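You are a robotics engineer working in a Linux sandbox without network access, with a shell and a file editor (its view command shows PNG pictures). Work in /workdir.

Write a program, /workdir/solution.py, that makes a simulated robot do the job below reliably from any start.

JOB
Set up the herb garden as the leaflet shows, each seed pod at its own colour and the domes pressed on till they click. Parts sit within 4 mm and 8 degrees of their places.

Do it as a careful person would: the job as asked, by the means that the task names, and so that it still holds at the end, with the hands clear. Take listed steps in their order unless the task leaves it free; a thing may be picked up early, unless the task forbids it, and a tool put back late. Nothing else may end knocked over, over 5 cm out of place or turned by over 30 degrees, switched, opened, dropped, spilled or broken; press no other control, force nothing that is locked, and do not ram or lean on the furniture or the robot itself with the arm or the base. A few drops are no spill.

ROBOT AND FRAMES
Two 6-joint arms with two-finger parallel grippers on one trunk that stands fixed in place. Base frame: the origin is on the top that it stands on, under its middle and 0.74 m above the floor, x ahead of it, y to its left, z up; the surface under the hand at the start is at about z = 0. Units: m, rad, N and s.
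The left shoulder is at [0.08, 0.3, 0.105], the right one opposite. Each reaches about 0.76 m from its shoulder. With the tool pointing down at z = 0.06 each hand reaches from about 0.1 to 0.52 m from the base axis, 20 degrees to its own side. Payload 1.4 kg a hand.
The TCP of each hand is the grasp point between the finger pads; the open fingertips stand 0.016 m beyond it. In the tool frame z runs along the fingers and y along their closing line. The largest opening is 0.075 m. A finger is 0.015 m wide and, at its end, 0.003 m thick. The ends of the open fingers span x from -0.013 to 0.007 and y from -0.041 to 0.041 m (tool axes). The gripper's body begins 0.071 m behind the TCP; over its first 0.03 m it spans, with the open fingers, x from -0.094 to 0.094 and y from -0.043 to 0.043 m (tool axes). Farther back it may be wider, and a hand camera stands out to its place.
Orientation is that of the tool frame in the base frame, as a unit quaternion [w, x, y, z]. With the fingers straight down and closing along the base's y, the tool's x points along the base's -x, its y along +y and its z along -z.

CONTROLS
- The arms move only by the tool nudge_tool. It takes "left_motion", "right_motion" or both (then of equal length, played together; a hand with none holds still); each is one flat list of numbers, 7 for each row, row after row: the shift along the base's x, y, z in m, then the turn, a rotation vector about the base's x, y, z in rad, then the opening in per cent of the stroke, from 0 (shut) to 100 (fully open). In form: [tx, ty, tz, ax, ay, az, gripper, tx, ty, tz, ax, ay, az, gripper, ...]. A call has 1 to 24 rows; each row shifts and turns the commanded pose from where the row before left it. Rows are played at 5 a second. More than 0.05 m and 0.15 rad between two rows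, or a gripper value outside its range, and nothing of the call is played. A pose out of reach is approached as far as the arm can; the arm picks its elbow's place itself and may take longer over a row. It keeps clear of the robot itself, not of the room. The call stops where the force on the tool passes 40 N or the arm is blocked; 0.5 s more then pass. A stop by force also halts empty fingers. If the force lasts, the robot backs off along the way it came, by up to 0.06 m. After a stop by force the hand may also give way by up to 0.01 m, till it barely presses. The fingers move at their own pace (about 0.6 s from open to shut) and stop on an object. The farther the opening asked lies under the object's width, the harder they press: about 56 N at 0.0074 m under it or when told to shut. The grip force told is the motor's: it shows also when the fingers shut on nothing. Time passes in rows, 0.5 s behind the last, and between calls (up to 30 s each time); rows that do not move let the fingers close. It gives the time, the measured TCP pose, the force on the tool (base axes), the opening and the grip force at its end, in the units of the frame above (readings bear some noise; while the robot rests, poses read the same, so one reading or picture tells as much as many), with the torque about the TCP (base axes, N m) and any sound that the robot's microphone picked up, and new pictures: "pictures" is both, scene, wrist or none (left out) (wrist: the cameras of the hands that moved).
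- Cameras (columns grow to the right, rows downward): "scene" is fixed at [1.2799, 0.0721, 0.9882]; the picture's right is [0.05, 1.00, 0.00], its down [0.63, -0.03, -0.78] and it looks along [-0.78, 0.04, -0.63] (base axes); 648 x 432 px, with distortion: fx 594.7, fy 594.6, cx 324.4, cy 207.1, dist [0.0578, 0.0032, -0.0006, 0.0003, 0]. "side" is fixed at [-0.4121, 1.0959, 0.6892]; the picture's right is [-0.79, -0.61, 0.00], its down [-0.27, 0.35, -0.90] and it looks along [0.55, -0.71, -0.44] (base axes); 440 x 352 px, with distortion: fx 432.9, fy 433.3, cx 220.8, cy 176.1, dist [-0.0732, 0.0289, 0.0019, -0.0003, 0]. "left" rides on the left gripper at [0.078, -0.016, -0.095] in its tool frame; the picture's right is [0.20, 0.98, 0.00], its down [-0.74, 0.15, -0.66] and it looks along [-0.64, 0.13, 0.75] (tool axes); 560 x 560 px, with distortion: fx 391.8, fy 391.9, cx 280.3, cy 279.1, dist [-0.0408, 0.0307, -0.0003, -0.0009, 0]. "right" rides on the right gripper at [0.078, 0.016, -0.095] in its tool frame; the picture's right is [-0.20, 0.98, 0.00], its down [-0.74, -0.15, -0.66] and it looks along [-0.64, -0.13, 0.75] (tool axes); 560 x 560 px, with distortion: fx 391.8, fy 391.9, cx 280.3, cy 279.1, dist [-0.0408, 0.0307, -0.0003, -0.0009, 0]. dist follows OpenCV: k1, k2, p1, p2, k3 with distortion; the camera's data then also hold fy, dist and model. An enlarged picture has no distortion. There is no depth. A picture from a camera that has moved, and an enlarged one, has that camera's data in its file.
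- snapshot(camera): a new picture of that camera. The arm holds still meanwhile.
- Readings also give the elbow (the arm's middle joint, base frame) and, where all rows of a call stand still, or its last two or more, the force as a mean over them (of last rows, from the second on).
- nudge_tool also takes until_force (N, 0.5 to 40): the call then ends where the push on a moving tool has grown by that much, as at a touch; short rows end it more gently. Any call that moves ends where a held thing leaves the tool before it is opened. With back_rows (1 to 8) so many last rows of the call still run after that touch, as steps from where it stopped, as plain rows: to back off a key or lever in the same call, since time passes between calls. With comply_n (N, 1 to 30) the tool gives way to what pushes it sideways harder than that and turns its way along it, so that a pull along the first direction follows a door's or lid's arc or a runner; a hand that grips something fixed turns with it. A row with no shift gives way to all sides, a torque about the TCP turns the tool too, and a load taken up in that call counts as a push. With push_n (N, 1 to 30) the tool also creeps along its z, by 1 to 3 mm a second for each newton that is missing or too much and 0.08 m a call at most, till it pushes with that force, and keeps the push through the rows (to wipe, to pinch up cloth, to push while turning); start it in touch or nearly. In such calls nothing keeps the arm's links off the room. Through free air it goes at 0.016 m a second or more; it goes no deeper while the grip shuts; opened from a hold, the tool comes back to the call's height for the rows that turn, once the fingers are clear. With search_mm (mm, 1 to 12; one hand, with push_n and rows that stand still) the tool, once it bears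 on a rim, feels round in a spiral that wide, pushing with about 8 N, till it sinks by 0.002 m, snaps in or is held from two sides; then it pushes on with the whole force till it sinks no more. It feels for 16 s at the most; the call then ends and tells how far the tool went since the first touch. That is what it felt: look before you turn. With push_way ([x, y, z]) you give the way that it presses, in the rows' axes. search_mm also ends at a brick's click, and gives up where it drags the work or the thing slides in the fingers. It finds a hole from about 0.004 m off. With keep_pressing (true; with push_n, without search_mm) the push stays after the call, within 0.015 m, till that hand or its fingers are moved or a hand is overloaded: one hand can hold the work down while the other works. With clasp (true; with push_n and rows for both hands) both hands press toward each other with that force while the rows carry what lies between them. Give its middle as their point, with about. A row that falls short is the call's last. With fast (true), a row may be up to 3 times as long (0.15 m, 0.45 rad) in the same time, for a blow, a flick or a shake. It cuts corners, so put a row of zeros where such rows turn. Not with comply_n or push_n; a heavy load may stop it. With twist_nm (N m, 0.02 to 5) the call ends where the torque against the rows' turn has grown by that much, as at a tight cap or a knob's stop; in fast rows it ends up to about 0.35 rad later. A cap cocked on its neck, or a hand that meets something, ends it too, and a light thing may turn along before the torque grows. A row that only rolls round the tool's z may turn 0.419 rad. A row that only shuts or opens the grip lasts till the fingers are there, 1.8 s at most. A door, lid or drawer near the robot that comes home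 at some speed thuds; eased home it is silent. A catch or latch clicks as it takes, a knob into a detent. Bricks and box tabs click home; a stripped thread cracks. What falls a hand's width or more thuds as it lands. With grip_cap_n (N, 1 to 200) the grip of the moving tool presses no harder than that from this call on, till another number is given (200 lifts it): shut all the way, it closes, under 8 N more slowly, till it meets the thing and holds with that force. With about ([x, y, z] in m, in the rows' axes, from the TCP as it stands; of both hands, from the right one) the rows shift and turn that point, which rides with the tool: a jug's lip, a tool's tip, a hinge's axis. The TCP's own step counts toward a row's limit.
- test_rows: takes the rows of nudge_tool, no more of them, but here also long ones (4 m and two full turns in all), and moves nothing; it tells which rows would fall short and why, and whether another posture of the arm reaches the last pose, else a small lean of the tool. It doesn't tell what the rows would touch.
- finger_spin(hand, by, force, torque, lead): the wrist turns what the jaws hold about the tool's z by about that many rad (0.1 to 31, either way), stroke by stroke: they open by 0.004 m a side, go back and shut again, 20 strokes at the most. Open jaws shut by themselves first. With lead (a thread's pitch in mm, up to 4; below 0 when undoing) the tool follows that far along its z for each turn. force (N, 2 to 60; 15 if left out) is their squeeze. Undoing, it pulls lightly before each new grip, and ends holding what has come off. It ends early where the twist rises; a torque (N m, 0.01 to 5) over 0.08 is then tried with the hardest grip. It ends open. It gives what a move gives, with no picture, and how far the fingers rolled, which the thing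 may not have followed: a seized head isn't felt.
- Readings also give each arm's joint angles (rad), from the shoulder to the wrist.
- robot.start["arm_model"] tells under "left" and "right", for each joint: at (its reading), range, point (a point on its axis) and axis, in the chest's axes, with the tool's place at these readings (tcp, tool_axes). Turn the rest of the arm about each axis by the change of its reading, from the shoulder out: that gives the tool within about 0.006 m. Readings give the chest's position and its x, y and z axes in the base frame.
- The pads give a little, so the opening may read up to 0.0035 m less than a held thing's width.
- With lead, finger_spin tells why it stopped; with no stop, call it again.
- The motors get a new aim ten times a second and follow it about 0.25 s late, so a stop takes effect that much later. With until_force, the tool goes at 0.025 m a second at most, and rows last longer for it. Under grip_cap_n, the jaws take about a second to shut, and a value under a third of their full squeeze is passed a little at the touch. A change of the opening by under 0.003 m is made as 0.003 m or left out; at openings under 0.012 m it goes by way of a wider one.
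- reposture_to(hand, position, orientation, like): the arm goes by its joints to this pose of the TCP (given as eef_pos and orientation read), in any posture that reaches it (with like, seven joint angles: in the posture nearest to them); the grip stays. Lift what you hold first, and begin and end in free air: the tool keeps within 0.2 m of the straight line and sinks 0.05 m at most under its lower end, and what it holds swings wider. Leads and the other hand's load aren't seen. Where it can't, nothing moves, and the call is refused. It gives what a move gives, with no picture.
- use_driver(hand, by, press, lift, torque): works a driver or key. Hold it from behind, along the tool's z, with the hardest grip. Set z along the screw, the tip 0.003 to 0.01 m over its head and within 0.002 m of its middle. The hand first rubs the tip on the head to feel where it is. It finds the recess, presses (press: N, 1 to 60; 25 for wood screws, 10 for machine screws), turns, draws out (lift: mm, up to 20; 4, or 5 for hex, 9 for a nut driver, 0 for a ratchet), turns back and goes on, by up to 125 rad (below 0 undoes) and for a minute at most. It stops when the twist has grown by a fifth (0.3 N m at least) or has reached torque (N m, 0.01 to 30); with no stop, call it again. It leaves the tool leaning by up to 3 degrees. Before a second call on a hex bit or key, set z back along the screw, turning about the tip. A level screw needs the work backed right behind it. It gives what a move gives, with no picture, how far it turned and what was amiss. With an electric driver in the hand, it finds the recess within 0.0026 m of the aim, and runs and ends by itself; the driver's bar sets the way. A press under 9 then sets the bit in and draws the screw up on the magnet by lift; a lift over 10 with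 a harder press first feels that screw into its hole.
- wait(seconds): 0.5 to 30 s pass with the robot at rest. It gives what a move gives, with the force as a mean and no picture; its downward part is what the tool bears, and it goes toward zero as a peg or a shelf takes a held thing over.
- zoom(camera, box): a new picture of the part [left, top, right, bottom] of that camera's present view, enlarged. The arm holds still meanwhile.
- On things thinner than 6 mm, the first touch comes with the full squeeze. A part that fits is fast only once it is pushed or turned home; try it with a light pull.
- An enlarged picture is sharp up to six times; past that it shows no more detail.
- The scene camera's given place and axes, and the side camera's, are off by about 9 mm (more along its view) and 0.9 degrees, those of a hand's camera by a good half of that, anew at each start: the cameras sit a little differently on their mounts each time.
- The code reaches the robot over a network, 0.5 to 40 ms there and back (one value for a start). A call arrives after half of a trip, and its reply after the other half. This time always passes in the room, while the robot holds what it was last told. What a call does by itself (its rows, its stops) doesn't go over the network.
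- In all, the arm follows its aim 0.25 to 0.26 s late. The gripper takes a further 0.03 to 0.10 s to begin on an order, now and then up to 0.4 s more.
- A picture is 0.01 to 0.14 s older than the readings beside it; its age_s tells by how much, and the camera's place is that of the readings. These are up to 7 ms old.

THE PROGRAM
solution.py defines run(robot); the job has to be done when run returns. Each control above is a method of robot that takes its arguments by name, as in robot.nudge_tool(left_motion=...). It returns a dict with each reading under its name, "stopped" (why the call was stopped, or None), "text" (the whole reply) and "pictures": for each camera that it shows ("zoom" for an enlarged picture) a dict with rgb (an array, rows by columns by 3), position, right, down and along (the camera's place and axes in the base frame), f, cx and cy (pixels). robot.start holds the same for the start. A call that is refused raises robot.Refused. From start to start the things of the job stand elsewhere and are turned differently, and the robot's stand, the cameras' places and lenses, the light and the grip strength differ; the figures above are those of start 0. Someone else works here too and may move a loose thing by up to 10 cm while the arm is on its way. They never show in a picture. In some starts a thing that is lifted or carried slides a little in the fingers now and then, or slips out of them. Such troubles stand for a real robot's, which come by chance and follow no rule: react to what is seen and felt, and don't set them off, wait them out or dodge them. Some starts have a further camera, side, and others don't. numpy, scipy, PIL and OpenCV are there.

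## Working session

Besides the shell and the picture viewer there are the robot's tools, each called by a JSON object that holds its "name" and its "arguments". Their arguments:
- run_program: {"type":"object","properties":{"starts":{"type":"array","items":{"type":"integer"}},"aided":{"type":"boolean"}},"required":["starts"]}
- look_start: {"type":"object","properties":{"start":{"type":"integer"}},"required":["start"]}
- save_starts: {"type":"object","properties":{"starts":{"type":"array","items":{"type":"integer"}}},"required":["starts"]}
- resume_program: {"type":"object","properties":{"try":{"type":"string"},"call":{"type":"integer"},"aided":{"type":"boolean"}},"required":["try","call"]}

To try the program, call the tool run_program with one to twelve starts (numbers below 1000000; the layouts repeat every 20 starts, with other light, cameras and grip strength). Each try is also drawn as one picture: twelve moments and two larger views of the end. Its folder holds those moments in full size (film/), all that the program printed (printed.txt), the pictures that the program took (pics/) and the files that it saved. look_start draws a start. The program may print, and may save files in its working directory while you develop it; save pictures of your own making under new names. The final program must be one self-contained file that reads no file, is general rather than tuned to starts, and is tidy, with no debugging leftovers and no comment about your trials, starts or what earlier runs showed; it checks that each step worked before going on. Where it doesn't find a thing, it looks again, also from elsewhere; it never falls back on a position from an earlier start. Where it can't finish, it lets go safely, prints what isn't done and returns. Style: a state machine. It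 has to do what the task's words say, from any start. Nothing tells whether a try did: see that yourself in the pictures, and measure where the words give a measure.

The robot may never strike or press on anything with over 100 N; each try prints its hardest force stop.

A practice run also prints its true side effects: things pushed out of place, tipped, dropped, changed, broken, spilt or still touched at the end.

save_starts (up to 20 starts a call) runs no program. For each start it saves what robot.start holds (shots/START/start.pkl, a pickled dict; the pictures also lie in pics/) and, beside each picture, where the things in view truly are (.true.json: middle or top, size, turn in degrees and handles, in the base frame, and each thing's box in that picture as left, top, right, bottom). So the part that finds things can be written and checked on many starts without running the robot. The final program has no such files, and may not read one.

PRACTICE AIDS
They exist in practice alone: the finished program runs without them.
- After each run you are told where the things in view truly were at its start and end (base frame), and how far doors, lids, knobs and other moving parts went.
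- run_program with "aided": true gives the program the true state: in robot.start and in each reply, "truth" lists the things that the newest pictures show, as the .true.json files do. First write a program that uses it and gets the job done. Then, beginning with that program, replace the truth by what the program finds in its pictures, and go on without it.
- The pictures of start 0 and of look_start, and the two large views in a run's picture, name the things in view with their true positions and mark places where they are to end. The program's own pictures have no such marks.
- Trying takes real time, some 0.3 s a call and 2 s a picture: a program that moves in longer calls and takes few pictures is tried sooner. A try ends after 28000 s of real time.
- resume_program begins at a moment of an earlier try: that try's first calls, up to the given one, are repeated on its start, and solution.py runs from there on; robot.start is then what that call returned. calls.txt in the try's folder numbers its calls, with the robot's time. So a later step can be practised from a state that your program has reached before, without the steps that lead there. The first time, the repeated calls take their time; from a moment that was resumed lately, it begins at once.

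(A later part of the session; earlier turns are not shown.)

```bash
cd /workdir && cat src/c_filter.py src/d_vision.py
```

```text
# ----------------------------------------------------------------------------------------------
# What is believed about the world: a tree of frames whose links are unknowns of one Kalman filter.

class Unknown:
    """Six uncertain numbers: a pose, or the offsets of an arm's joints."""

    def __init__(self, value):
        self.value = value

    def corrected(self, value, step):
        self.value = value + step if value.ndim == 1 else value @ exp(step)


class Filter:
    def __init__(self):
        self.unknowns, self.cov = [], np.zeros((0, 0))

    def slot(self, unknown):
        start = 6 * self.unknowns.index(unknown)
        return slice(start, start + 6)

    def add(self, value, sigma):
        self.unknowns.append(Unknown(value))
        self.cov = np.pad(self.cov, (0, 6))
        self.loosen(self.unknowns[-1], sigma)
        return self.unknowns[-1]

    def remove(self, unknown):
        slot = self.slot(unknown)
        self.cov = np.delete(np.delete(self.cov, slot, 0), slot, 1)
        self.unknowns.remove(unknown)

    def loosen(self, unknown, sigma, keep=1.0):
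        """Adds doubt to an unknown; keep below 1 also forgets part of what was learnt about it."""
        slot = self.slot(unknown)
        self.cov[slot] *= keep
        self.cov[:, slot] *= keep
        self.cov[slot, slot] += np.diag(np.square(sigma))

    def values(self):
        return [unknown.value for unknown in self.unknowns]

    def state(self):
        return self.values(), self.cov.copy()

    def restore(self, state):
        self.assume(state[0], np.zeros(len(state[1])))
        self.cov = state[1].copy()

    def assume(self, values, step):
        for unknown, value, part in zip(self.unknowns, values, step.reshape(-1, 6)):
            unknown.corrected(value, part)

    def measure(self, jacobian, residual, sigma):
        reach = self.cov @ jacobian.T
        gain = reach @ np.linalg.inv(jacobian @ reach + np.diag(np.square(sigma)))
        self.assume(self.values(), gain @ residual)
        self.shrink(gain @ reach.T)

    def shrink(self, amount):
        self.cov = self.cov - (amount + amount.T) / 2


class Frame:
    """A pose that hangs on its parent's by an unknown."""

    def __init__(self, belief, parent, link):
        self.belief, self.parent, self.link = belief, parent, link

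    def parent_pose(self):
        return self.parent.pose() if self.parent else np.eye(4)

    def pose(self):
        return self.parent_pose() @ self.link.value

    def twists(self):
        return adjoint(self.pose())

    def jacobian(self):
        """How the pose moves, as a twist in the world, with the filter's unknowns."""
        result = self.parent.jacobian() if self.parent else np.zeros((6, len(self.belief.cov)))
        result[:, self.belief.slot(self.link)] += self.twists()
        return result

    def jacobian_from(self, other):
        """How the pose moves relative to another frame, as a twist in its own axes."""
        return adjoint(inverse(self.pose())) @ (self.jacobian() - (other.jacobian() if other else 0))

    def hang_on(self, parent):
        """Changes the parent and leaves the pose and all that is known about it as they are."""
        belief, slot, rows = self.belief, self.belief.slot(self.link), self.jacobian_from(parent)
        belief.cov[slot] = rows @ belief.cov
        belief.cov[:, slot] = belief.cov @ rows.T
        place, self.parent = self.pose(), parent
        self.link.value = inverse(self.parent_pose()) @ place

    def put(self, parent, local, sigma):
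        """Starts anew at a pose relative to a parent."""
        self.parent, self.link.value = parent, local
        self.belief.loosen(self.link, sigma, keep=0.0)

    def pin(self, other, local, sigma, axes=np.eye(4)):
        """Takes it as measured that the pose relative to another frame is this one; axes lead to those of sigma."""
        relative = inverse(other.pose()) @ self.pose() if other else self.pose()
        self.belief.measure(adjoint(axes) @ self.jacobian_from(other), adjoint(axes) @ log(inverse(relative) @ local), sigma)

    def hangs_on(self, other):
        return self is other or (self.parent is not None and self.parent.hangs_on(other))


class JointFrame(Frame):
    """The tool on an arm's foot, at joint readings that are off by unknown offsets."""

    def __init__(self, belief, parent, link, side, joints):
        super().__init__(belief, parent, link)
        self.side, self.joints = side, joints

    def pose(self):
        return self.parent_pose() @ forward(self.side, self.joints + self.link.value)[0]

    def twists(self):
        return adjoint(self.parent_pose()) @ joint_twists(self.side, self.joints + self.link.value)


@dataclass(eq=False)
class Thing:
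    kind: str
    shape: Shape
    frame: Frame
    found: bool = False

    def points(self):
        return apply(self.frame.pose(), self.shape.points())

    def middle(self):
        return apply(self.frame.pose(), self.shape.extent()[0])


class Solids:
    """Convex solids in the world, for lines of sight and for clearance."""

    def __init__(self, placed_shapes):
        solids = [planes @ inverse(place) for place, shape in placed_shapes for planes in shape.solids]
        solids = solids or [np.array([[0, 0, 1.0, 1.0]])]
        self.planes = np.vstack(solids)
        self.starts = np.cumsum([0] + [len(planes) for planes in solids[:-1]])

    def heights(self, points):
        return points @ self.planes[:, :3].T + self.planes[:, 3]

    def distance(self, points):
        return np.maximum.reduceat(self.heights(points), self.starts, axis=1).min(1)

    def hide(self, eye, points, grown):
        """Whether the solids, grown by so much, lie between the eye and each point."""
        height = self.heights(points) - grown
        slope = self.heights(eye) - grown - height
        crossing = -height / np.where(np.abs(slope) < 1e-12, 1e-12, slope)
        enter = np.maximum.reduceat(np.where(slope < 0, crossing, 0), self.starts, axis=1)
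        leave = np.minimum.reduceat(np.where(slope < 0, 1, crossing), self.starts, axis=1)
        return (np.maximum(enter, 0) < np.minimum(leave, 1)).any(1)


# ----------------------------------------------------------------------------------------------
# Pictures, and fitting shapes to them.

# Red against blue, green against both, the tolerance of these, and the range of log brightness.
COLOURS = {
    "green": (-0.05, 0.69, 0.28, 4.0, 6.0), "purple": (-0.23, -0.58, 0.2, 4.0, 6.0),
    "yellow": (1.25, 0.54, 0.26, 4.2, 6.0), "pink": (0.32, -0.45, 0.18, 4.3, 6.0),
    "blue": (-0.85, 0.08, 0.35, 4.0, 6.0), "white": (0.04, 0.02, 0.2, 4.7, 6.0),
    "slate": (-0.1, 0.01, 0.22, 4.2, 5.35), "black": (-0.02, 0.0, 0.25, 3.0, 4.9),
}
COLOUR_NAMES = [*COLOURS, "label", "not white"]
DIRECTIONS = 8
BLURS = np.array([1.0, 2.0, 4.0, 7.0])
HALF_CONTRAST = 0.035
RANDOM = np.random.default_rng(0)


class View:
    """A picture, the frame of its camera, and the robot's solids at that moment."""

    def __init__(self, picture, camera, robot_solids):
        self.rgb, self.camera, self.robot_solids = picture["rgb"], camera, robot_solids
        self.focal = np.array([picture["f"], picture.get("fy", picture["f"])])
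        self.centre = np.array([picture["cx"], picture["cy"]])
        self.distortion = np.array(picture.get("dist", np.zeros(5)), float)
        self.size = np.array(self.rgb.shape[1::-1])
        red, green, blue = cv2.split(cv2.GaussianBlur(np.log(self.rgb.astype(np.float32) + 25), (0, 0), 0.8))
        self.tones = np.dstack([(red + green + blue) / 3, 1.3 * (red - blue), 1.5 * green - 0.75 * (red + blue)])
        self.maps, self.covered = {}, None

    def project(self, points):
        """Pixels of points that are given in the camera's axes."""
        depth = np.maximum(points[..., 2], MM)
        x, y = np.clip(points[..., 0] / depth, -1.3, 1.3), np.clip(points[..., 1] / depth, -1.3, 1.3)
        k1, k2, p1, p2, k3 = self.distortion
        r = x * x + y * y
        radial = 1 + r * (k1 + r * (k2 + r * k3))
        return np.stack([x * radial + 2 * p1 * x * y + p2 * (r + 2 * x * x),
                         y * radial + p1 * (r + 2 * y * y) + 2 * p2 * x * y], -1) * self.focal + self.centre

    def inside(self, pixels, border=4):
        return ((pixels > border) & (pixels < self.size - 1 - border)).all(-1)

    def shows(self, pixels):
        """Whether these pixels lie in the picture and are not taken up by the robot."""
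        if self.covered is None:
            grid = np.stack(np.meshgrid(*(np.arange(2, n + 2, 4) for n in self.size)), -1)
            camera, slopes = self.camera.pose(), (grid.reshape(-1, 2) - self.centre) / self.focal
            rays = np.column_stack([slopes, np.ones(len(slopes))]) @ camera[:3, :3].T
            ends = camera[:3, 3] + rays * (camera[2, 3] - 0.03) / np.maximum(-rays[:, 2:], 0.05)
            self.covered = self.robot_solids.hide(camera[:3, 3], ends, 2 * MM).reshape(grid.shape[:2])
        column, row = (np.clip(pixels[..., k], 0, self.size[k] - 1).astype(np.int32) // 4 for k in (0, 1))
        return self.inside(pixels) & ~self.covered[row, column]

    def edge_maps(self):
        dx, dy = (cv2.Sobel(self.tones, cv2.CV_32F, *order) / 8 for order in ((1, 0), (0, 1)))
        xx, xy, yy = (dx * dx).sum(2), (dx * dy).sum(2), (dy * dy).sum(2)
        angles = np.arange(DIRECTIONS, dtype=np.float32) * np.pi / DIRECTIONS
        along = [np.sqrt(np.abs(c * c * xx + 2 * c * s * xy + s * s * yy)) for c, s in zip(np.cos(angles), np.sin(angles))]
        strengths = [np.maximum(along[k] - 1.3 * along[k - DIRECTIONS // 2], 0) for k in range(DIRECTIONS)]
        return [strength / (strength + HALF_CONTRAST) for strength in strengths]

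    def colour_maps(self):
        """How well each pixel matches each colour; a strong colour may show deeper or paler than it is listed."""
        (light, a, b), maps = cv2.split(self.tones), []
        for a0, b0, tolerance, low, high in COLOURS.values():
            depth = math.hypot(a0, b0)
            scale = np.maximum(np.hypot(a, b) / depth, 0.75) if depth > 0.4 else 1
            maps.append(np.exp(-((a / scale - a0) ** 2 + (b / scale - b0) ** 2) / (2 * tolerance ** 2))
                        * np.clip(np.minimum(light - low, high - light) / 0.3 + 0.5, 0, 1))
        return maps + [np.max(maps[:len(POD_COLOURS)], axis=0), 1 - maps[COLOUR_NAMES.index("white")]]

    def evidence(self, layers, pixels, blur):
        """From 0 to 1: an edge of some direction, or a colour, near these pixels."""
        blur = BLURS[np.abs(np.log(BLURS / max(blur, 0.1))).argmin()]
        if not self.maps:
            self.maps[0] = [(layer * 255).astype(np.uint8) for layer in self.edge_maps() + self.colour_maps()]
        if blur not in self.maps:
            disc = cv2.getStructuringElement(cv2.MORPH_ELLIPSE, (2 * int(blur / 2) + 1,) * 2)
            self.maps[blur] = np.array([cv2.GaussianBlur(cv2.dilate(layer, disc), (0, 0), 0.7 * blur)
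                                        for layer in self.maps[0]])
        column, row = (np.clip(pixels[..., k] + 0.5, 0, self.size[k] - 1).astype(np.int32) for k in (0, 1))
        return self.maps[blur][layers, row, column] * np.float32(1 / 255)

    def nearest_edges(self, pixels, normals, reach):
        """For each point the offset along its normal to the most likely edge, and how clear that is."""
        span = int(np.ceil(reach)) + 1
        steps = np.arange(-span - 1, span + 2)
        lines = pixels[:, None] + steps[:, None] * normals[:, None]
        tangents = normals[:, None, ::-1] * [1, -1]
        profile = sum(cv2.remap(self.tones, (lines + k * tangents).astype(np.float32), None, cv2.INTER_LINEAR,
                                borderMode=cv2.BORDER_REPLICATE) for k in (-2, 0, 2)) / 3
        slope = np.linalg.norm(profile[:, 2:] - profile[:, :-2], axis=2) / 2
        before, here, after = slope[:, :-2], slope[:, 1:-1], slope[:, 2:]
        clarity = (here >= after) * (here > before) * (here > 0.01) * here / (here + HALF_CONTRAST)
        offsets = steps[2:-2] + np.clip((before - after) / np.minimum(2 * (before - 2 * here + after), -1e-9), -0.5, 0.5)
        best = np.arange(len(pixels)), (clarity * np.exp(-0.5 * (offsets / (0.6 * reach)) ** 2)).argmax(1)
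        return offsets[best], clarity[best]


def direction_layers(tangents):
    return np.round(np.arctan2(-tangents[..., 0], tangents[..., 1]) * DIRECTIONS / np.pi).astype(int) % DIRECTIONS


def colour_layers(shape):
    return DIRECTIONS + np.array([COLOUR_NAMES.index(colour) for colour in shape.colours], int)


class Sight:
    """One thing as one view should show it. slack is how far its picture lies off the filter's pose."""

    def __init__(self, view, thing):
        self.view, self.thing, self.slack = view, thing, np.zeros(6)
        self.shown = self.spots_shown = None

    def relative(self):
        return inverse(self.view.camera.pose()) @ self.thing.frame.pose() @ exp(self.slack)

    def choose_points(self, solids):
        """Notes which points of the shape are in plain view."""
        view, shape, relative = self.view, self.thing.shape, self.relative()
        camera, eye = view.camera.pose(), inverse(relative)[:3, 3]
        points, _, weights = shape.outline(eye)
        seen = apply(relative, np.vstack([points, shape.spots[:, :3]]))
        shown = np.r_[weights > 0, shape.facing(eye)] & (seen[:, 2] > 0.03) & view.inside(view.project(seen))
        if self.thing.frame.parent is None and not KINDS[self.thing.kind].flat:
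            shown[:len(points)] &= points[:, 2] > TRAY_DEPTH
        total = max(weights.sum(), 1e-9)
        if shown.any():
            world = apply(camera @ relative @ exp(-self.slack) @ inverse(relative), seen[shown])
            hidden = solids.hide(camera[:3, 3], world, -0.7 * MM)
            if self.thing.kind != "gripper":
                hidden |= view.robot_solids.hide(camera[:3, 3], apply(camera, seen[shown]), 0.5 * MM)
            shown[shown] = ~hidden
        self.shown, self.spots_shown = np.flatnonzero(shown[:len(points)]), np.flatnonzero(shown[len(points):])
        self.amount = weights[self.shown].sum()
        self.share = self.amount / total

    def project(self):
        """Pixels of the shown edge points and spots, and how they move with a twist of the thing."""
        view, shape, relative = self.view, self.thing.shape, self.relative()
        points, tangents, self.weights = (a[self.shown] for a in shape.outline(inverse(relative)[:3, 3]))
        count, points = len(points), np.vstack([points, shape.spots[self.spots_shown, :3]])
        seen = apply(relative, points)
        self.pixels = view.project(seen)
        slopes = np.stack([view.project(seen + 1e-5 * axis) - self.pixels for axis in relative[:3, :3].T], -1) / 1e-5
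        self.motion = np.concatenate([slopes, np.cross(points[:, None], slopes)], -1)
        tangents = unit(np.einsum("nij,nj->ni", slopes[:count], tangents))
        self.normals = tangents[:, ::-1] * [1, -1]
        self.layers = np.r_[direction_layers(tangents), colour_layers(shape)[self.spots_shown]]
        self.tolerance = np.hypot(0.6, 0.3 * MM * view.focal[0] / np.median(seen[:, 2]))

    def match(self, reach):
        count = len(self.shown)
        self.offsets, self.clarity = self.view.nearest_edges(self.pixels[:count], self.normals, reach * self.tolerance)
        self.rows = np.einsum("ni,nij->nj", self.normals, self.motion[:count])

    def normal_equations(self, step):
        misfit = (self.offsets - self.rows @ step) / self.tolerance
        weights = self.weights * self.clarity / (1 + misfit ** 2) / (1.5 * self.tolerance) ** 2
        return (self.rows.T * weights) @ self.rows, (self.rows.T * weights) @ self.offsets

    def support(self):
        """From 0 to 1: how well the edges, and how well the colours, are borne out."""
        count = len(self.shown)
        evidence = self.view.evidence(self.layers, self.pixels, 1.0)
        hits = np.exp(-0.5 * (self.offsets / self.tolerance) ** 2) * (self.clarity > 0) * np.minimum(evidence[:count] / 0.3, 1)
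        return hits @ self.weights / max(self.weights.sum(), 1e-9), evidence[count:].mean() if len(evidence) > count + 2 else 1.0

    def pixels_of(self, points):
        return self.view.project(apply(self.relative(), points))

    def borne_out(self):
        edges, colours = self.support()
        return edges > 0.62 or (edges > 0.3 and colours > 0.15)


def search(sights, roots):
    """Finds where the sights lie within their doubt; roots turn standard normal numbers into their twists.

    Returns the best such numbers and the directions among them that were searched."""
    view = sights[0].view
    motion = np.concatenate([sight.motion @ root for sight, root in zip(sights, roots)])
    pixels, layers = (np.concatenate([getattr(sight, name) for sight in sights]) for name in ("pixels", "layers"))
    weights = np.concatenate([np.r_[sight.weights, np.full(len(sight.spots_shown), 1.5)] for sight in sights])
    picked = RANDOM.permutation(len(pixels))[:500]
    motion, pixels, layers, weights = motion[picked], pixels[picked], layers[picked], weights[picked] / weights[picked].sum()
    _, sizes, ways = np.linalg.svd((motion * np.sqrt(weights)[:, None, None]).reshape(-1, motion.shape[2]), full_matrices=False)
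    tolerance = np.mean([sight.tolerance for sight in sights])
    count = min(6, int((sizes > 0.6 * tolerance).sum()))
    if not count:
        return np.zeros(motion.shape[2]), ways[:0]
    sizes, ways = sizes[:count], ways[:count]
    motion = (motion @ ways.T).reshape(-1, count).astype(np.float32)
    blur = np.clip(sizes[0] / 4, tolerance, BLURS[-1])
    samples = RANDOM.normal(0, 1.4, (2500 if sizes[0] > 8 * tolerance else 700, count))
    for _ in range(3 + int(np.log(blur / tolerance) / np.log(1.4))):
        moved = pixels.astype(np.float32) + (samples.astype(np.float32) @ motion.T).reshape(len(samples), -1, 2)
        scores = view.evidence(layers, moved, blur) @ weights - 0.002 * (samples ** 2).sum(1)
        best = samples[np.argsort(-scores)[:30]]
        children = np.repeat(best, 15, 0)
        samples = np.vstack([best, children + RANDOM.normal(size=children.shape) * np.minimum(0.7 * blur / sizes, 0.7)])
        blur = max(blur / 1.4, 0.7 * tolerance)
    return best[0] @ ways, ways


class Fit:
    """Fits things to a view and corrects the filter by those that the picture bears out."""

    SLACK = spread(0.12, 0.12)

    def __init__(self, belief, view, things, others=()):
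        self.belief, self.view = belief, view
        self.bystanders = [thing for thing in (*things, *others) if not thing.shape.clear and thing.kind != "gripper"]
        self.prior, self.step = belief.values(), np.zeros(len(belief.cov))
        self.sights = [Sight(view, thing) for thing in things]
        self.seen, self.missed = {}, {}
        self.choose_points()
        if self.sights:
            self.locate()
            self.choose_points()
        for reach in (4, 3):
            self.refine(reach)
        self.drop_unsupported()
        for reach in (3, 2.5):
            self.refine(reach)
        self.seen = {sight.thing: sight for sight in self.sights}
        if self.sights:
            belief.shrink(self.gained)
        else:
            belief.assume(self.prior, 0 * self.step)

    def support(self, thing):
        return self.seen[thing].support()[0] if thing in self.seen else 0.0

    def tint(self, thing):
        return self.seen[thing].support()[1] if thing in self.seen else 0.0

    def share(self, thing):
        """How much of the thing's outline should be in plain view."""
        sight = self.seen.get(thing) or self.missed.get(thing)
        return sight.share if sight else 0.0

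    def lacks(self, thing):
        """Whether the picture should show a thing plainly and does not."""
        return thing in self.missed and self.share(thing) > 0.35 and self.missed[thing].support()[0] < 0.3

    def choose_points(self):
        solids = Solids([(thing.frame.pose(), thing.shape) for thing in self.bystanders])
        for sight in self.sights:
            sight.choose_points(solids)
        self.sights = [sight for sight in self.sights if sight.amount > 12 and sight.share > 0.08]

    def linearised(self):
        jacobian = np.vstack([sight.thing.frame.jacobian_from(self.view.camera) for sight in self.sights])
        reach = self.belief.cov @ jacobian.T
        return jacobian, reach, np.tile(self.SLACK ** 2, len(self.sights))

    def locate(self):
        """A coarse search: first for all things together, then for each one within what doubt is left."""
        jacobian, reach, _ = self.linearised()
        variances, axes = np.linalg.eigh(jacobian @ reach)
        keep = variances > 1e-12
        roots = (axes[:, keep] * np.sqrt(variances[keep])).reshape(len(self.sights), 6, -1)
        for sight in self.sights:
            sight.project()
        best, ways = search(self.sights, roots)
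        self.step = reach @ (axes[:, keep] / np.sqrt(variances[keep])) @ best
        self.belief.assume(self.prior, self.step)
        for sight, root in zip(self.sights, roots):
            rest = root - 0.9 * root @ ways.T @ ways
            sight.project()
            sight.slack = rest @ search([sight], [rest])[0]

    def refine(self, reach_in_tolerances):
        if not self.sights:
            return
        for sight in self.sights:
            sight.project()
            sight.match(reach_in_tolerances)
        jacobian, reach, slack = self.linearised()
        doubt = jacobian @ reach + np.diag(slack)
        start = jacobian @ self.step + np.concatenate([sight.slack for sight in self.sights])
        size, change = len(start), np.zeros(len(start))
        information, pull = np.zeros((size, size)), np.zeros(size)
        for _ in range(5):
            for k, sight in zip(range(0, size, 6), self.sights):
                information[k:k + 6, k:k + 6], pull[k:k + 6] = sight.normal_equations(change[k:k + 6])
            system = np.eye(size) + information @ doubt
            weights = np.linalg.solve(system, information @ start + pull)
            change = doubt @ weights - start
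        self.step, self.gained = reach @ weights, reach @ np.linalg.solve(system, information) @ reach.T
        self.belief.assume(self.prior, self.step)
        for sight, part in zip(self.sights, (slack * weights).reshape(-1, 6)):
            sight.slack = part

    def drop_unsupported(self):
        for sight in self.sights:
            sight.project()
            sight.match(2.5)
        self.missed = {sight.thing: sight for sight in self.sights if not sight.borne_out()}
        self.sights = [sight for sight in self.sights if sight.thing not in self.missed]


class Scan:
    """Searches a view for a shape that rests in some attitude. A place is a row of x, y, z and heading."""

    def __init__(self, shape, view, rest, headings):
        self.shape, self.view, self.rest, self.headings = shape, view, rest, headings
        self.camera = view.camera.pose()
        points = apply(rest, shape.points())
        self.middle, self.radius = shape.extent()
        self.swing = np.hypot(*points[:, :2].T).max()
        self.step = np.clip(self.radius / 8, 6 * MM, 12 * MM)

    def pose(self, place):
        return pose(place[:3], rot(Z, place[3])) @ self.rest

    def score(self, places, shape, blur, edges=True):
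        """From 0 to 1 for each place. Every colour of the shape has to be there, and so has its outline."""
        if len(places) > 4000:
            parts = np.array_split(places, len(places) // 4000 + 1)
            return np.concatenate([self.score(part, shape, blur, edges) for part in parts])
        view, turns = self.view, Rotation.from_rotvec(places[:, 3:] * Z).as_matrix()
        axes = (turns @ self.rest[:3, :3]).transpose(0, 2, 1) @ self.camera[:3, :3]
        offsets = apply(inverse(self.camera), places[:, :3] + turns @ self.rest[:3, 3])[:, None]
        eyes = -(offsets @ axes.transpose(0, 2, 1))[:, 0]
        blur *= view.focal[0] / np.median(np.linalg.norm(eyes - self.middle, axis=1))
        layers = colour_layers(shape)
        groups = (layers[:, None] == np.unique(layers)).astype(float)
        pixels = view.project(shape.spots[:, :3] @ axes + offsets)
        shown = shape.facing(eyes) & view.shows(pixels)
        tint = (((view.evidence(layers, pixels, blur / 2) * shown) @ groups + 0.3) / (shown @ groups + 1)).prod(1)
        if not edges:
            return tint
        points, tangents, weights = shape.outline(eyes)
        seen, tangents = points @ axes + offsets, tangents @ axes
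        tangents = tangents[..., :2] * seen[..., 2:] - seen[..., :2] * tangents[..., 2:]
        pixels = view.project(seen)
        shown = weights * view.shows(pixels) / np.maximum(weights.sum(1, keepdims=True), 1e-9)
        outline = (view.evidence(direction_layers(tangents), pixels, blur) * shown).sum(1) / (shown.sum(1) + 0.3)
        return outline * tint ** (0.5 / max(groups.shape[1], 1))

    def places(self, low, high):
        """A grid of the places between two corners that lie in the picture."""
        heights = np.unique(low[2] + (high[2] - low[2]) * np.array([0.2, 0.8]))
        grid = np.stack(np.meshgrid(*(np.arange(low[k], high[k], self.step) for k in (0, 1)), heights), -1).reshape(-1, 3)
        seen = apply(inverse(self.camera), grid + Z * apply(self.rest, self.middle)[2])
        grid = grid[(seen[:, 2] > 0.05) & self.view.inside(self.view.project(seen))]
        turns = np.arange(0, self.headings, min(1.3 * self.step / self.swing, 30 * DEG)) if self.headings else np.zeros(1)
        return np.column_stack([np.repeat(grid, len(turns), 0), np.tile(turns - self.headings / 2, len(grid))])

    def best(self, low, high, taken, count):
        """The most likely poses between two corners, clear of the solids that are taken, with their scores."""
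        places, step = self.places(low, high), self.step
        if not len(places):
            return []
        rough = self.score(places, self.shape.thinned(20), step, edges=not len(self.shape.spots))
        places = places[np.argsort(-rough)[:2500]]
        scale, seeds = np.array([1, 1, 0, self.swing]), []
        for place in places[np.argsort(-self.score(places, self.shape.thinned(70), 0.6 * step))[:400]]:
            apart = all(np.linalg.norm((place - seed) * scale) > 3.5 * step for seed in seeds)
            if apart and taken.distance(apply(self.pose(place), self.middle)[None])[0] > 4 * MM:
                seeds.append(place)
            if len(seeds) == count:
                break
        return [self.polish(seed, low[2], high[2]) for seed in seeds]

    def polish(self, place, lowest, highest):
        best, score = place[None], 0.0
        scale = np.array([1, 1, 1.3, bool(self.headings) / min(self.swing, 0.1)])
        for size in self.step * np.array([0.7, 0.45, 0.3, 0.2]):
            places = np.repeat(best, 96 // len(best), 0)
            places = np.vstack([best, places + RANDOM.normal(size=places.shape) * size * scale])
            places[:, 2] = np.clip(places[:, 2], lowest, highest)
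            scores = self.score(places, self.shape.thinned(130), max(0.7 * size, self.radius / 50))
            best, score = places[np.argsort(-scores)[:6]], scores.max()
        return score, self.pose(best[0])
```

```bash
cd /workdir && cat src/e_arm.py src/f_plan.py
```

```text
# ----------------------------------------------------------------------------------------------
# The arms.

HAND_TRANSIENT = spread(0.7, 0.22)
FRICTION_LAG = np.array([0.3, 0.9, 0.5, 0.4, 0.42, 0.42]) * DEG
STIFFNESS = np.array([95, 95, 95, 25, 25, 25])    # N m per rad
FULL_WIDTH = 75 * MM
WIND_UP = 10 * MM


class Trouble(Exception):
    """Something has not gone as planned."""


class Slipped(Trouble):
    """The held part has left the fingers."""


class Blocked(Trouble):
    """The arm was stopped, or cannot get where it should go."""


class Unseen(Trouble):
    """A thing is not where it was."""


def camera_pose(picture):
    u, _, v = np.linalg.svd(np.column_stack([picture["right"], picture["down"], picture["along"]]))
    return pose(picture["position"], u @ v)


def camera_mount(side):
    return camera_pose({"position": (0.078, -0.016 * side, -0.095), "right": (0.2016 * side, 0.9795, 0),
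                        "down": (-0.7393, 0.1522 * side, -0.6559), "along": (-0.6425, 0.1322 * side, 0.7548)})


class Arm:
    """An arm's frames in the filter, and its motion in joint readings."""

    def __init__(self, name, belief, reply):
        self.name, self.side, self.belief = name, SIDES[name], belief

        def link(parent, value, sigma):
            return Frame(belief, parent, belief.add(value, sigma))

        self.foot = link(None, foot(self.side), spread((6, 6, 4), 0.7))
        offsets = belief.add(np.zeros(6), np.array([1, 1.5, 1.5, 2.5, 2.5, 2.5]) * DEG)
        self.chain = JointFrame(belief, self.foot, offsets, self.side, np.zeros(6))
        self.flange = link(self.chain, np.eye(4), spread(1.5, 0.5))
        self.hand = link(self.flange, np.eye(4), HAND_TRANSIENT)
        self.camera = link(self.hand, camera_mount(self.side), spread((3.2, 3.2, 5.5), 0.25))
        self.chain.joints = np.delete(reply[name + "_joint angles"], 2)
        self.read(reply)
        self.opening, self.held, self.least_width = FULL_WIDTH, None, 0.0
        self.command, self.way = self.joints, np.zeros(6)

    @property
    def joints(self):
        return self.chain.joints

    def read(self, reply):
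        """Takes the readings over; the tool's position refines the coarsely rounded joint angles."""
        q = np.delete(reply[self.name + "_joint angles"], 2)
        slopes = tool_slopes(self.side, q)
        miss = reply[self.name + "_eef_pos"] - (foot(self.side) @ forward(self.side, q)[0])[:3, 3]
        q = q + slopes.T @ np.linalg.solve(slopes @ slopes.T + 0.1 * np.eye(3), miss)
        moved = np.abs(q - self.joints).max()
        if moved > 0.15 * DEG:
            keep = 0.9 * np.exp(-moved / (25 * DEG))
            self.hand.link.value = exp(keep * log(self.hand.link.value))
            self.belief.loosen(self.hand.link, HAND_TRANSIENT * np.sqrt(1 - keep ** 2), keep)
        self.chain.joints = q
        self.width, self.force = reply[self.name + "_width"], np.array(reply[self.name + "_wrist_force"])

    def tool_at(self, q):
        """Where the tool truly is at these readings."""
        return self.foot.pose() @ forward(self.side, q + self.chain.link.value)[0] @ self.tool_error()

    def tool_error(self):
        return self.flange.link.value @ self.hand.link.value

    def joints_for(self, tool):
        """The readings at which the tool truly is at this pose, or None."""
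        q = backward(self.side, inverse(self.foot.pose()) @ tool @ inverse(self.tool_error()))
        return None if q is None else q - self.chain.link.value

    def placed_shapes(self, q, whole=True):
        """The solids of the hand at these readings and, if the whole arm is wanted, of its links and camera."""
        hand = self.tool_at(q)
        placed = [(hand, gripper_shape(self.width))]
        if whole:
            links, corners = Shape(), np.vstack([np.eye(3), -np.eye(3)])
            points = forward(self.side, q + self.chain.link.value)[1][:5] / MM
            for start, end in zip(points, points[1:]):
                links.solid(np.vstack([start + 62 * corners, end + 62 * corners]))
            rod = apply(inverse(self.foot.pose()) @ hand, np.array([(86, -18 * self.side, -104), (0, 0, -140)]) * MM) / MM
            links.solid(np.vstack([rod[0] + 25 * corners, rod[1] + 10 * corners]))
            placed.append((self.foot.pose(), links))
        return placed

    def balls(self, q, opening):
        """Centres and radii of balls that cover the hand and forearm at these readings, and the hand's gap to the upper arm."""
        centres, radii = hand_balls(self.side, round(opening, 3))
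        centres = apply(self.tool_at(q), centres)
        shoulder, elbow, wrist = apply(self.foot.pose(), forward(self.side, q + self.chain.link.value)[1][1:4])
        along = np.clip((centres - shoulder) @ (elbow - shoulder) / UPPER_ARM ** 2, -0.4, 1)
        gap = (np.linalg.norm(centres - shoulder - along[:, None] * (elbow - shoulder), axis=1) - radii).min() - 44 * MM
        links = [wrist + (elbow - wrist) * share for share in (0, 0.3, 0.6)]
        return np.vstack([centres, links]), np.r_[radii, [45 * MM] * 3], gap


@functools.lru_cache(maxsize=None)
def hand_balls(side, opening):
    half = opening / MM / 2
    finger = [(4, 1.7, 14.7, 2.2), (-5.5, 1.7, 12.5, 2.2), *((x, 2.7, 3, 3) for x in (4, -5, -14)),
              *((x, 4, -11, 4.5) for x in (3, -7, -16, -25)), *((x, 7, -27, 8) for x in (-1, -18, -35)),
              *((x, 11, -45, 12) for x in (-5, -27, -50))]
    balls = [(x, g * (half + y), z, r) for x, y, z, r in finger for g in (1, -1)]
    balls += [(x, g * (half + 20), -72, 22) for x in (-70, -38, -6) for g in (-1, -0.33, 0.33, 1)]
    balls += [(-44, 0, -120, 42), (-44, 0, -175, 45), (86, -18 * side, -104, 21), (45, -10 * side, -122, 14)]
    balls = np.array(balls) * MM
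    return balls[:, :3], balls[:, 3]


class Rig:
    """The robot's controls: moves that allow for the joints' friction, and pictures."""

    def __init__(self, robot, belief):
        self.robot, self.belief = robot, belief
        self.arms = [Arm(name, belief, robot.start) for name in SIDES]
        self.reply, self.clicks = robot.start, 0

    def other(self, arm):
        return self.arms[1 - self.arms.index(arm)]

    def call(self, control, **arguments):
        try:
            reply = getattr(self.robot, control)(**arguments)
        except self.robot.Refused as refusal:
            for arm in self.arms:
                arm.command = arm.joints
            raise Blocked from refusal
        self.clicks += any(sound in str(reply.get("heard")) for sound in ("snap", "click"))
        return reply

    def send(self, arm, commands, **options):
        """Sends joint commands as the rows of one call. Returns whether they were all played."""
        rows, before = [], forward(arm.side, arm.command)[0]
        for arm.command in commands:
            after = forward(arm.side, arm.command)[0]
            rows += [*(after - before)[:3, 3], *rotvec(after[:3, :3] @ before[:3, :3].T), 100 * arm.opening / FULL_WIDTH]
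            before = after
        self.reply = self.call("nudge_tool", **{arm.name + "_motion": [float(v) for v in rows]}, **options)
        for each in self.arms:
            each.read(self.reply)
        if self.reply["stopped"]:
            arm.command, arm.way = arm.joints, np.zeros(6)
        return not self.reply["stopped"]

    def play(self, arm, commands, **options):
        """Plays any number of joint commands and minds the held part. Returns False where an expected touch ends them."""
        commands = [q for a, b in zip([arm.command, *commands], commands) for q in joint_path(arm.side, a, b, 0.045, 0.135)]
        played = all(self.send(arm, commands[k:k + 24], **options) for k in range(0, len(commands), 24))
        if arm.held and not played:
            self.send(arm, [arm.command] * 4)
        if arm.held and arm.width < arm.least_width:
            raise Slipped
        if not played and not {"until_force", "push_n"} & set(options):
            raise Blocked
        return played

    def follow(self, arm, path, **options):
        """Leads the joint readings along a path; each command lies ahead by the friction's lag.

        Rows are relative, so in free air the next ones also make up for what is left of the way."""
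        commands, before, run = [], arm.joints, np.zeros(6)
        for q in path:
            way = np.where(np.abs(q - before) > 0.02 * DEG, np.sign(q - before), arm.way)
            run = np.where(way == arm.way, run, 0) + np.abs(q - before)
            arm.way, before = way, q
            commands.append(q + way * FRICTION_LAG)
        played = self.play(arm, commands + commands[-1:], **options)
        if "until_force" not in options:
            left = path[-1] - arm.joints
            arm.command = arm.command - left + np.clip(left, -DEG, DEG) * np.where(run > 0.3 * DEG, 0.2, 0.6)
        return played

    def sweep(self, arm, *stops):
        """Moves by the joints through some waypoints, easing in and out."""
        path = [arm.joints]
        for stop in stops:
            path += joint_path(arm.side, path[-1], stop, 0.0044, 0.015)
        count = len(path) // 5 + 2
        shares = (1 - np.cos(np.pi * np.arange(1, count + 1) / count)) / 2
        self.follow(arm, [path[round(share * (len(path) - 1))] for share in shares])

    def glide(self, arm, tool, step=8 * MM, **options):
        """Moves the tool along a straight line, as far as the arm reaches."""
        start = arm.hand.pose()
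        travel, turn = (tool - start)[:3, 3], rotvec(tool[:3, :3] @ start[:3, :3].T)
        count = int(max(np.linalg.norm(travel) / step, np.linalg.norm(turn) / 0.06)) + 1
        path = [arm.joints_for(pose(start[:3, 3] + travel * k / count, rot(unit(turn), np.linalg.norm(turn) * k / count) @ start[:3, :3]))
                for k in range(1, count + 1)]
        path = list(itertools.takewhile(lambda q: margin(q) > 0.015, path))
        if path:
            self.follow(arm, path, **options)

    def settle(self, arm, tool, onward, point, tolerance):
        """Brings a point that rides with the tool to its goal, with the joints wound up for going onward."""
        goal, ahead = (arm.joints_for(pose(onward * length) @ tool) for length in (0, WIND_UP))
        if min(margin(goal), margin(ahead)) < 0:
            raise Blocked
        back = goal - np.where(ahead > goal, 1, -1) * np.maximum(np.abs(ahead - goal), 0.45 * DEG)
        back = np.clip(back, JOINTS_LOW + 0.01, JOINTS_HIGH - 0.01)
        for _ in range(4):
            self.follow(arm, joint_path(arm.side, arm.joints, back, 0.008, 0.05) + [back, (back + goal) / 2, goal, goal])
            miss = apply(arm.hand.pose(), point) - apply(tool, point)
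            if np.linalg.norm(np.cross(miss, onward)) < tolerance and abs(miss @ onward) < 2 * MM:
                break

    def withdraw(self, arm, tool):
        """Glides to a pose, and once more if the arm falls short of it."""
        for _ in range(2):
            if np.linalg.norm((tool - arm.hand.pose())[:3, 3]) > 5 * MM:
                self.glide(arm, tool)

    def lower(self, arm, tool):
        """Glides down to a pose or until something bears the tool; a stop that friction alone has made doesn't count."""
        for _ in range(3):
            self.glide(arm, tool, step=4 * MM, until_force=12)
            if not self.reply["stopped"] or arm.force[2] > 7:
                break

    def press(self, arm, force):
        """Pushes down with a force, which stays until it is eased."""
        self.play(arm, [arm.command] * 12, push_n=force, push_way=[0.0, 0.0, -1.0])
        arm.command = arm.joints
        self.belief.loosen(arm.hand.link, HAND_TRANSIENT)

    def ease(self, arm):
        """Takes the downward push off the soft joints."""
        for _ in range(3):
            give = arm.force[2] * (tool_slopes(arm.side, arm.joints)[2] ** 2 / STIFFNESS).sum()
            sunk = backward(arm.side, raised(forward(arm.side, arm.joints)[0], -min(give, 40 * MM)))
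            if arm.force[2] < 4 or sunk is None:
                break
            arm.command = sunk
            self.play(arm, [(sunk + arm.joints) / 2, arm.joints, arm.joints])
        arm.command, arm.way = arm.joints, np.zeros(6)

    def open_to(self, arm, opening, force=None):
        """Moves the fingers. That shakes the joints free of their friction, so the commands first give up their lead."""
        if arm.way.any():
            arm.way = np.zeros(6)
            self.play(arm, [arm.joints])
        arm.opening = float(np.clip(opening, 0, FULL_WIDTH))
        options = {"grip_cap_n": force} if force else {}
        self.play(arm, [arm.command] * (5 if force else 2), **options)

    def view(self, arm, keep=False):
        """A new picture from a hand's camera. A kept view stays valid after the arm moves."""
        picture, camera = self.call("snapshot", camera=arm.name)["pictures"][arm.name], arm.camera
        if keep:
            chain = JointFrame(self.belief, arm.foot, arm.chain.link, arm.side, arm.joints)
            hand = Frame(self.belief, Frame(self.belief, chain, arm.flange.link), self.belief.add(np.eye(4), HAND_TRANSIENT))
            camera = Frame(self.belief, hand, arm.camera.link)
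        solids = Solids([placed for each in self.arms for placed in each.placed_shapes(each.joints, each is not arm)])
        return View(picture, camera, solids)


def joint_path(side, start, goal, step, turn):
    """Even steps of the joints, none of which shifts or turns the tool by much more than is given."""
    tools = [forward(side, start + (goal - start) * k / 6)[0] for k in range(7)]
    size = max(max(np.linalg.norm((b - a)[:3, 3]) / step, np.linalg.norm(rotvec(b[:3, :3] @ a[:3, :3].T)) / turn)
               for a, b in zip(tools, tools[1:]))
    count = int(6 * size) + 1
    return [start + (goal - start) * k / count for k in range(1, count + 1)]


# ----------------------------------------------------------------------------------------------
# Where the arms may go.

PAD = np.array([-1.5, 0, 12]) * MM    # the middle of the pads, in tool axes
FINGERTIP = np.array([5.95, 0, 16.9]) * MM
STANDOFF = 40 * MM
LIFT = 22 * MM
PLAY = 14 * MM       # by which the fingers open wider than a part


class Room:
    """The space that is free for one arm: clear of the things, the table and the other arm."""

    def __init__(self, arm, things, other_shapes, floor=20 * MM):
        self.arm, self.floor = arm, floor
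        self.solids = Solids([(thing.frame.pose(), thing.shape) for thing in things])
        self.other = Solids(other_shapes)
        self.farthest = max([thing.frame.pose()[0, 3] for thing in things] + [0.46])
        self.load = np.zeros((0, 3))
        if arm.held:
            self.load = apply(inverse(arm.hand.pose()) @ arm.held.frame.pose(), arm.held.shape.points())

    def clearance(self, q, opening, loaded=False):
        centres, radii, own_gap = self.arm.balls(q, opening)
        if loaded:
            centres = np.vstack([centres, apply(self.arm.tool_at(q), self.load)])
            radii = np.r_[radii, np.zeros(len(self.load))]
        # The leaflet leans behind the parts, and a mast stands between the arms.
        behind = self.farthest + 0.065 + 0.35 * centres[:, 2] - centres[:, 0]
        mast = np.hypot(centres[:, 0], centres[:, 1]) - 0.06
        gaps = [self.solids.distance(centres), self.other.distance(centres) - 15 * MM, centres[:, 2] - self.floor, behind, mast]
        return min((np.min(gaps, axis=0) - radii).min(), 2 * own_gap)

    def climb(self, q, height):
        """Waypoints that lift the tool to a height: straight up while the arm reaches, then tilting and drawing in."""
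        tool, path, effort = self.arm.tool_at(q), [q], 0
        out = unit((tool - self.arm.foot.pose())[:3, 3] * [1, 1, 0])
        lifts = list(np.arange(height - tool[2, 3], 0, -20 * MM))
        while lifts and effort < 30:
            place = tool[:3, 3] + Z * lifts[-1] - out * effort * 3 * MM
            lifted = self.arm.joints_for(pose(place, rot(np.cross(out, Z), effort * 1.5 * DEG) @ tool[:3, :3]))
            if margin(lifted) > 0.05:
                path.append(lifted)
                lifts.pop()
            else:
                effort += 1
        return path

    def route(self, goal):
        """The legs of a way up, across and down to a goal, at the height that is clearest for its length."""
        arm, options = self.arm, []
        opening = max(arm.opening, arm.width)
        for height in (0, 0.12, 0.15, 0.175, 0.2, 0.23, 0.26, 0.3, 0.34):
            up, down = self.climb(arm.joints, height), self.climb(goal, height)[::-1]
            stops = up + down
            gaps = np.array([self.clearance(q, opening, True) for a, b in zip(stops, stops[1:])
                             for q in joint_path(arm.side, a, b, 0.012, 0.07)])
            cost = (np.maximum(1 - gaps / (30 * MM), 0) ** 3 + 0.003).sum()
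            options.append((cost, height, [leg for leg in (up[1:], down[:1], down[1:]) if leg]))
        return min(options)[2]

    def lookout(self, point, distance, roll):
        """Joints from which the hand's camera looks down on a point, which lies in the free half of its picture."""
        arm, options = self.arm, []
        toward = point - arm.foot.pose()[:3, 3]
        grid = itertools.product((-20, 0, 20), range(0, 51, 5), range(-90, 91, 30), (0.7, 0.85, 1, 1.2, 1.4, 1.7))
        for turn, tilt, spin, scale in grid:
            rotation = pointing(np.arctan2(toward[1], toward[0]) + turn * DEG, tilt * DEG) @ rot(Z, spin * DEG)
            tool = pose(rotation=rotation)
            tool[:3, 3] = point - apply(tool @ arm.camera.link.value, unit((0, -0.33, 1)) * distance * scale)
            q = arm.joints_for(tool)
            if margin(q) > 0.08 and np.linalg.norm((tool - arm.foot.pose())[:2, 3]) > 0.14:
                cost = abs(turn) / 80 + tilt / 25 + abs(spin - roll / DEG) / 60 + 2 * abs(np.log(scale))
                options.append((cost, len(options), q))
        return next((q for *_, q in sorted(options) if self.clearance(q, FULL_WIDTH, True) > 20 * MM), None)

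    def effort(self, tool, opening, rise):
        """How awkward it is to work at a pose, to back off from it and to rise from it; inf where it can't be done."""
        joints = [self.arm.joints_for(place) for place in (tool, raised(tool, rise), backed(tool, STANDOFF))]
        slack = min(margin(q) for q in joints)
        if slack < 0.06:
            return np.inf
        gap = min(self.clearance(q, opening) for q in joints)
        if gap < 1 * MM:
            return np.inf
        return 0.06 / min(slack, 0.4) + 6 * MM / min(gap, 12 * MM) + 0.25 * abs(joints[0][5]) + 0.5 * abs(joints[0][4] - np.pi / 2)


def backed(tool, distance):
    return tool @ pose(-distance * Z)


def parking(arm):
    out = 35 * DEG * arm.side
    return backward(arm.side, pose(rot(Z, out) @ (0.24, 0, 0.25), pointing(out, 25 * DEG)))


@dataclass
class Plan:
    cost: float
    arm: Arm
    grip: Grip
    tool: np.ndarray    # the tool in the part's frame
    goal: np.ndarray    # where the part is to go
    hover: float


def plan_transfer(rooms, spec, start, goal, hover, whim=0.0):
    """The easiest way for one of the arms to take a part at its start and bring it to its goal, or None.

    whim blurs the costs, so that a second attempt need not repeat the first."""
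    best, itself = None, Solids([(np.eye(4), spec.shape)])
    for tilt, grip, room in itertools.product(np.arange(0, 76, 5) * DEG, spec.grips, rooms):
        base, opening = tilt / (20 * DEG), grip.width * MM + PLAY
        if best and best.cost < base + 1.5:
            break
        middle = np.array(grip.point) * MM + Z * ((FINGERTIP - PAD) @ (np.sin(tilt), 0, np.cos(tilt)))
        tools = [pose(middle, pointing(azimuth * DEG, tilt)) @ pose(-PAD) for azimuth in grip.azimuths]
        centres, radii = hand_balls(room.arm.side, opening)
        takes = [room.effort(start @ tool, opening, LIFT) if (itself.distance(apply(tool, centres)) > radii).all() else np.inf
                 for tool in tools]
        if min(takes) == np.inf:
            continue
        puts = [room.effort(goal @ tool, opening, hover) for tool in tools]
        takes, puts = (costs + whim * RANDOM.random(len(tools)) for costs in (takes, puts))
        for i, j in itertools.product(range(len(tools)), repeat=2):
            turn = (grip.azimuths[j] - grip.azimuths[i]) * DEG
            cost = base + takes[i] + puts[j]
            if cost < (best.cost if best else np.inf) and spec.turnable(turn):
                best = Plan(cost, room.arm, grip, tools[i], goal @ pose(rotation=rot(Z, turn)), hover)
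    return best


def plan_press(rooms, point):
    """The arm and the tool's rotation, as upright as may be, for pressing a point with the shut fingertips."""
    options = []
    for room, tilt, azimuth in itertools.product(rooms, np.arange(-10, 61, 5) * DEG, np.arange(-90, 91, 15) * DEG):
        rotation = pointing(azimuth, tilt)
        cost = room.effort(pose(point + 10 * MM * Z, rotation) @ pose(-FINGERTIP), 0.0, 15 * MM)
        options.append((cost + abs(tilt + 5 * DEG) / (10 * DEG), len(options), room.arm, rotation))
    return min(options)[2:]


def plan_staging(rooms, spec, start, goal, spots):
    """The first leg of a way by one of some flat spots, where the part is set down turned and taken anew, or None."""
    best, middle = None, apply(start, np.array(spec.grips[0].point) * MM)
    lowest = apply(start, spec.shape.points())[:, 2].min()
    for spot, turn in itertools.product(spots, np.arange(-180, 180, 30) * DEG):
        stage = pose(spot) @ pose(rotation=rot(Z, turn)) @ pose(-np.r_[middle[:2], lowest]) @ start
        if rooms[0].solids.distance(apply(stage, spec.shape.points())).min() < 8 * MM:
            continue
        second = plan_transfer(rooms, spec, stage, goal, spec.hover * MM)
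        first = second and plan_transfer(rooms, spec, start, stage, LIFT)
        if first and (best is None or first.cost + second.cost + abs(turn) < best[0]):
            best = first.cost + second.cost + abs(turn), first
```

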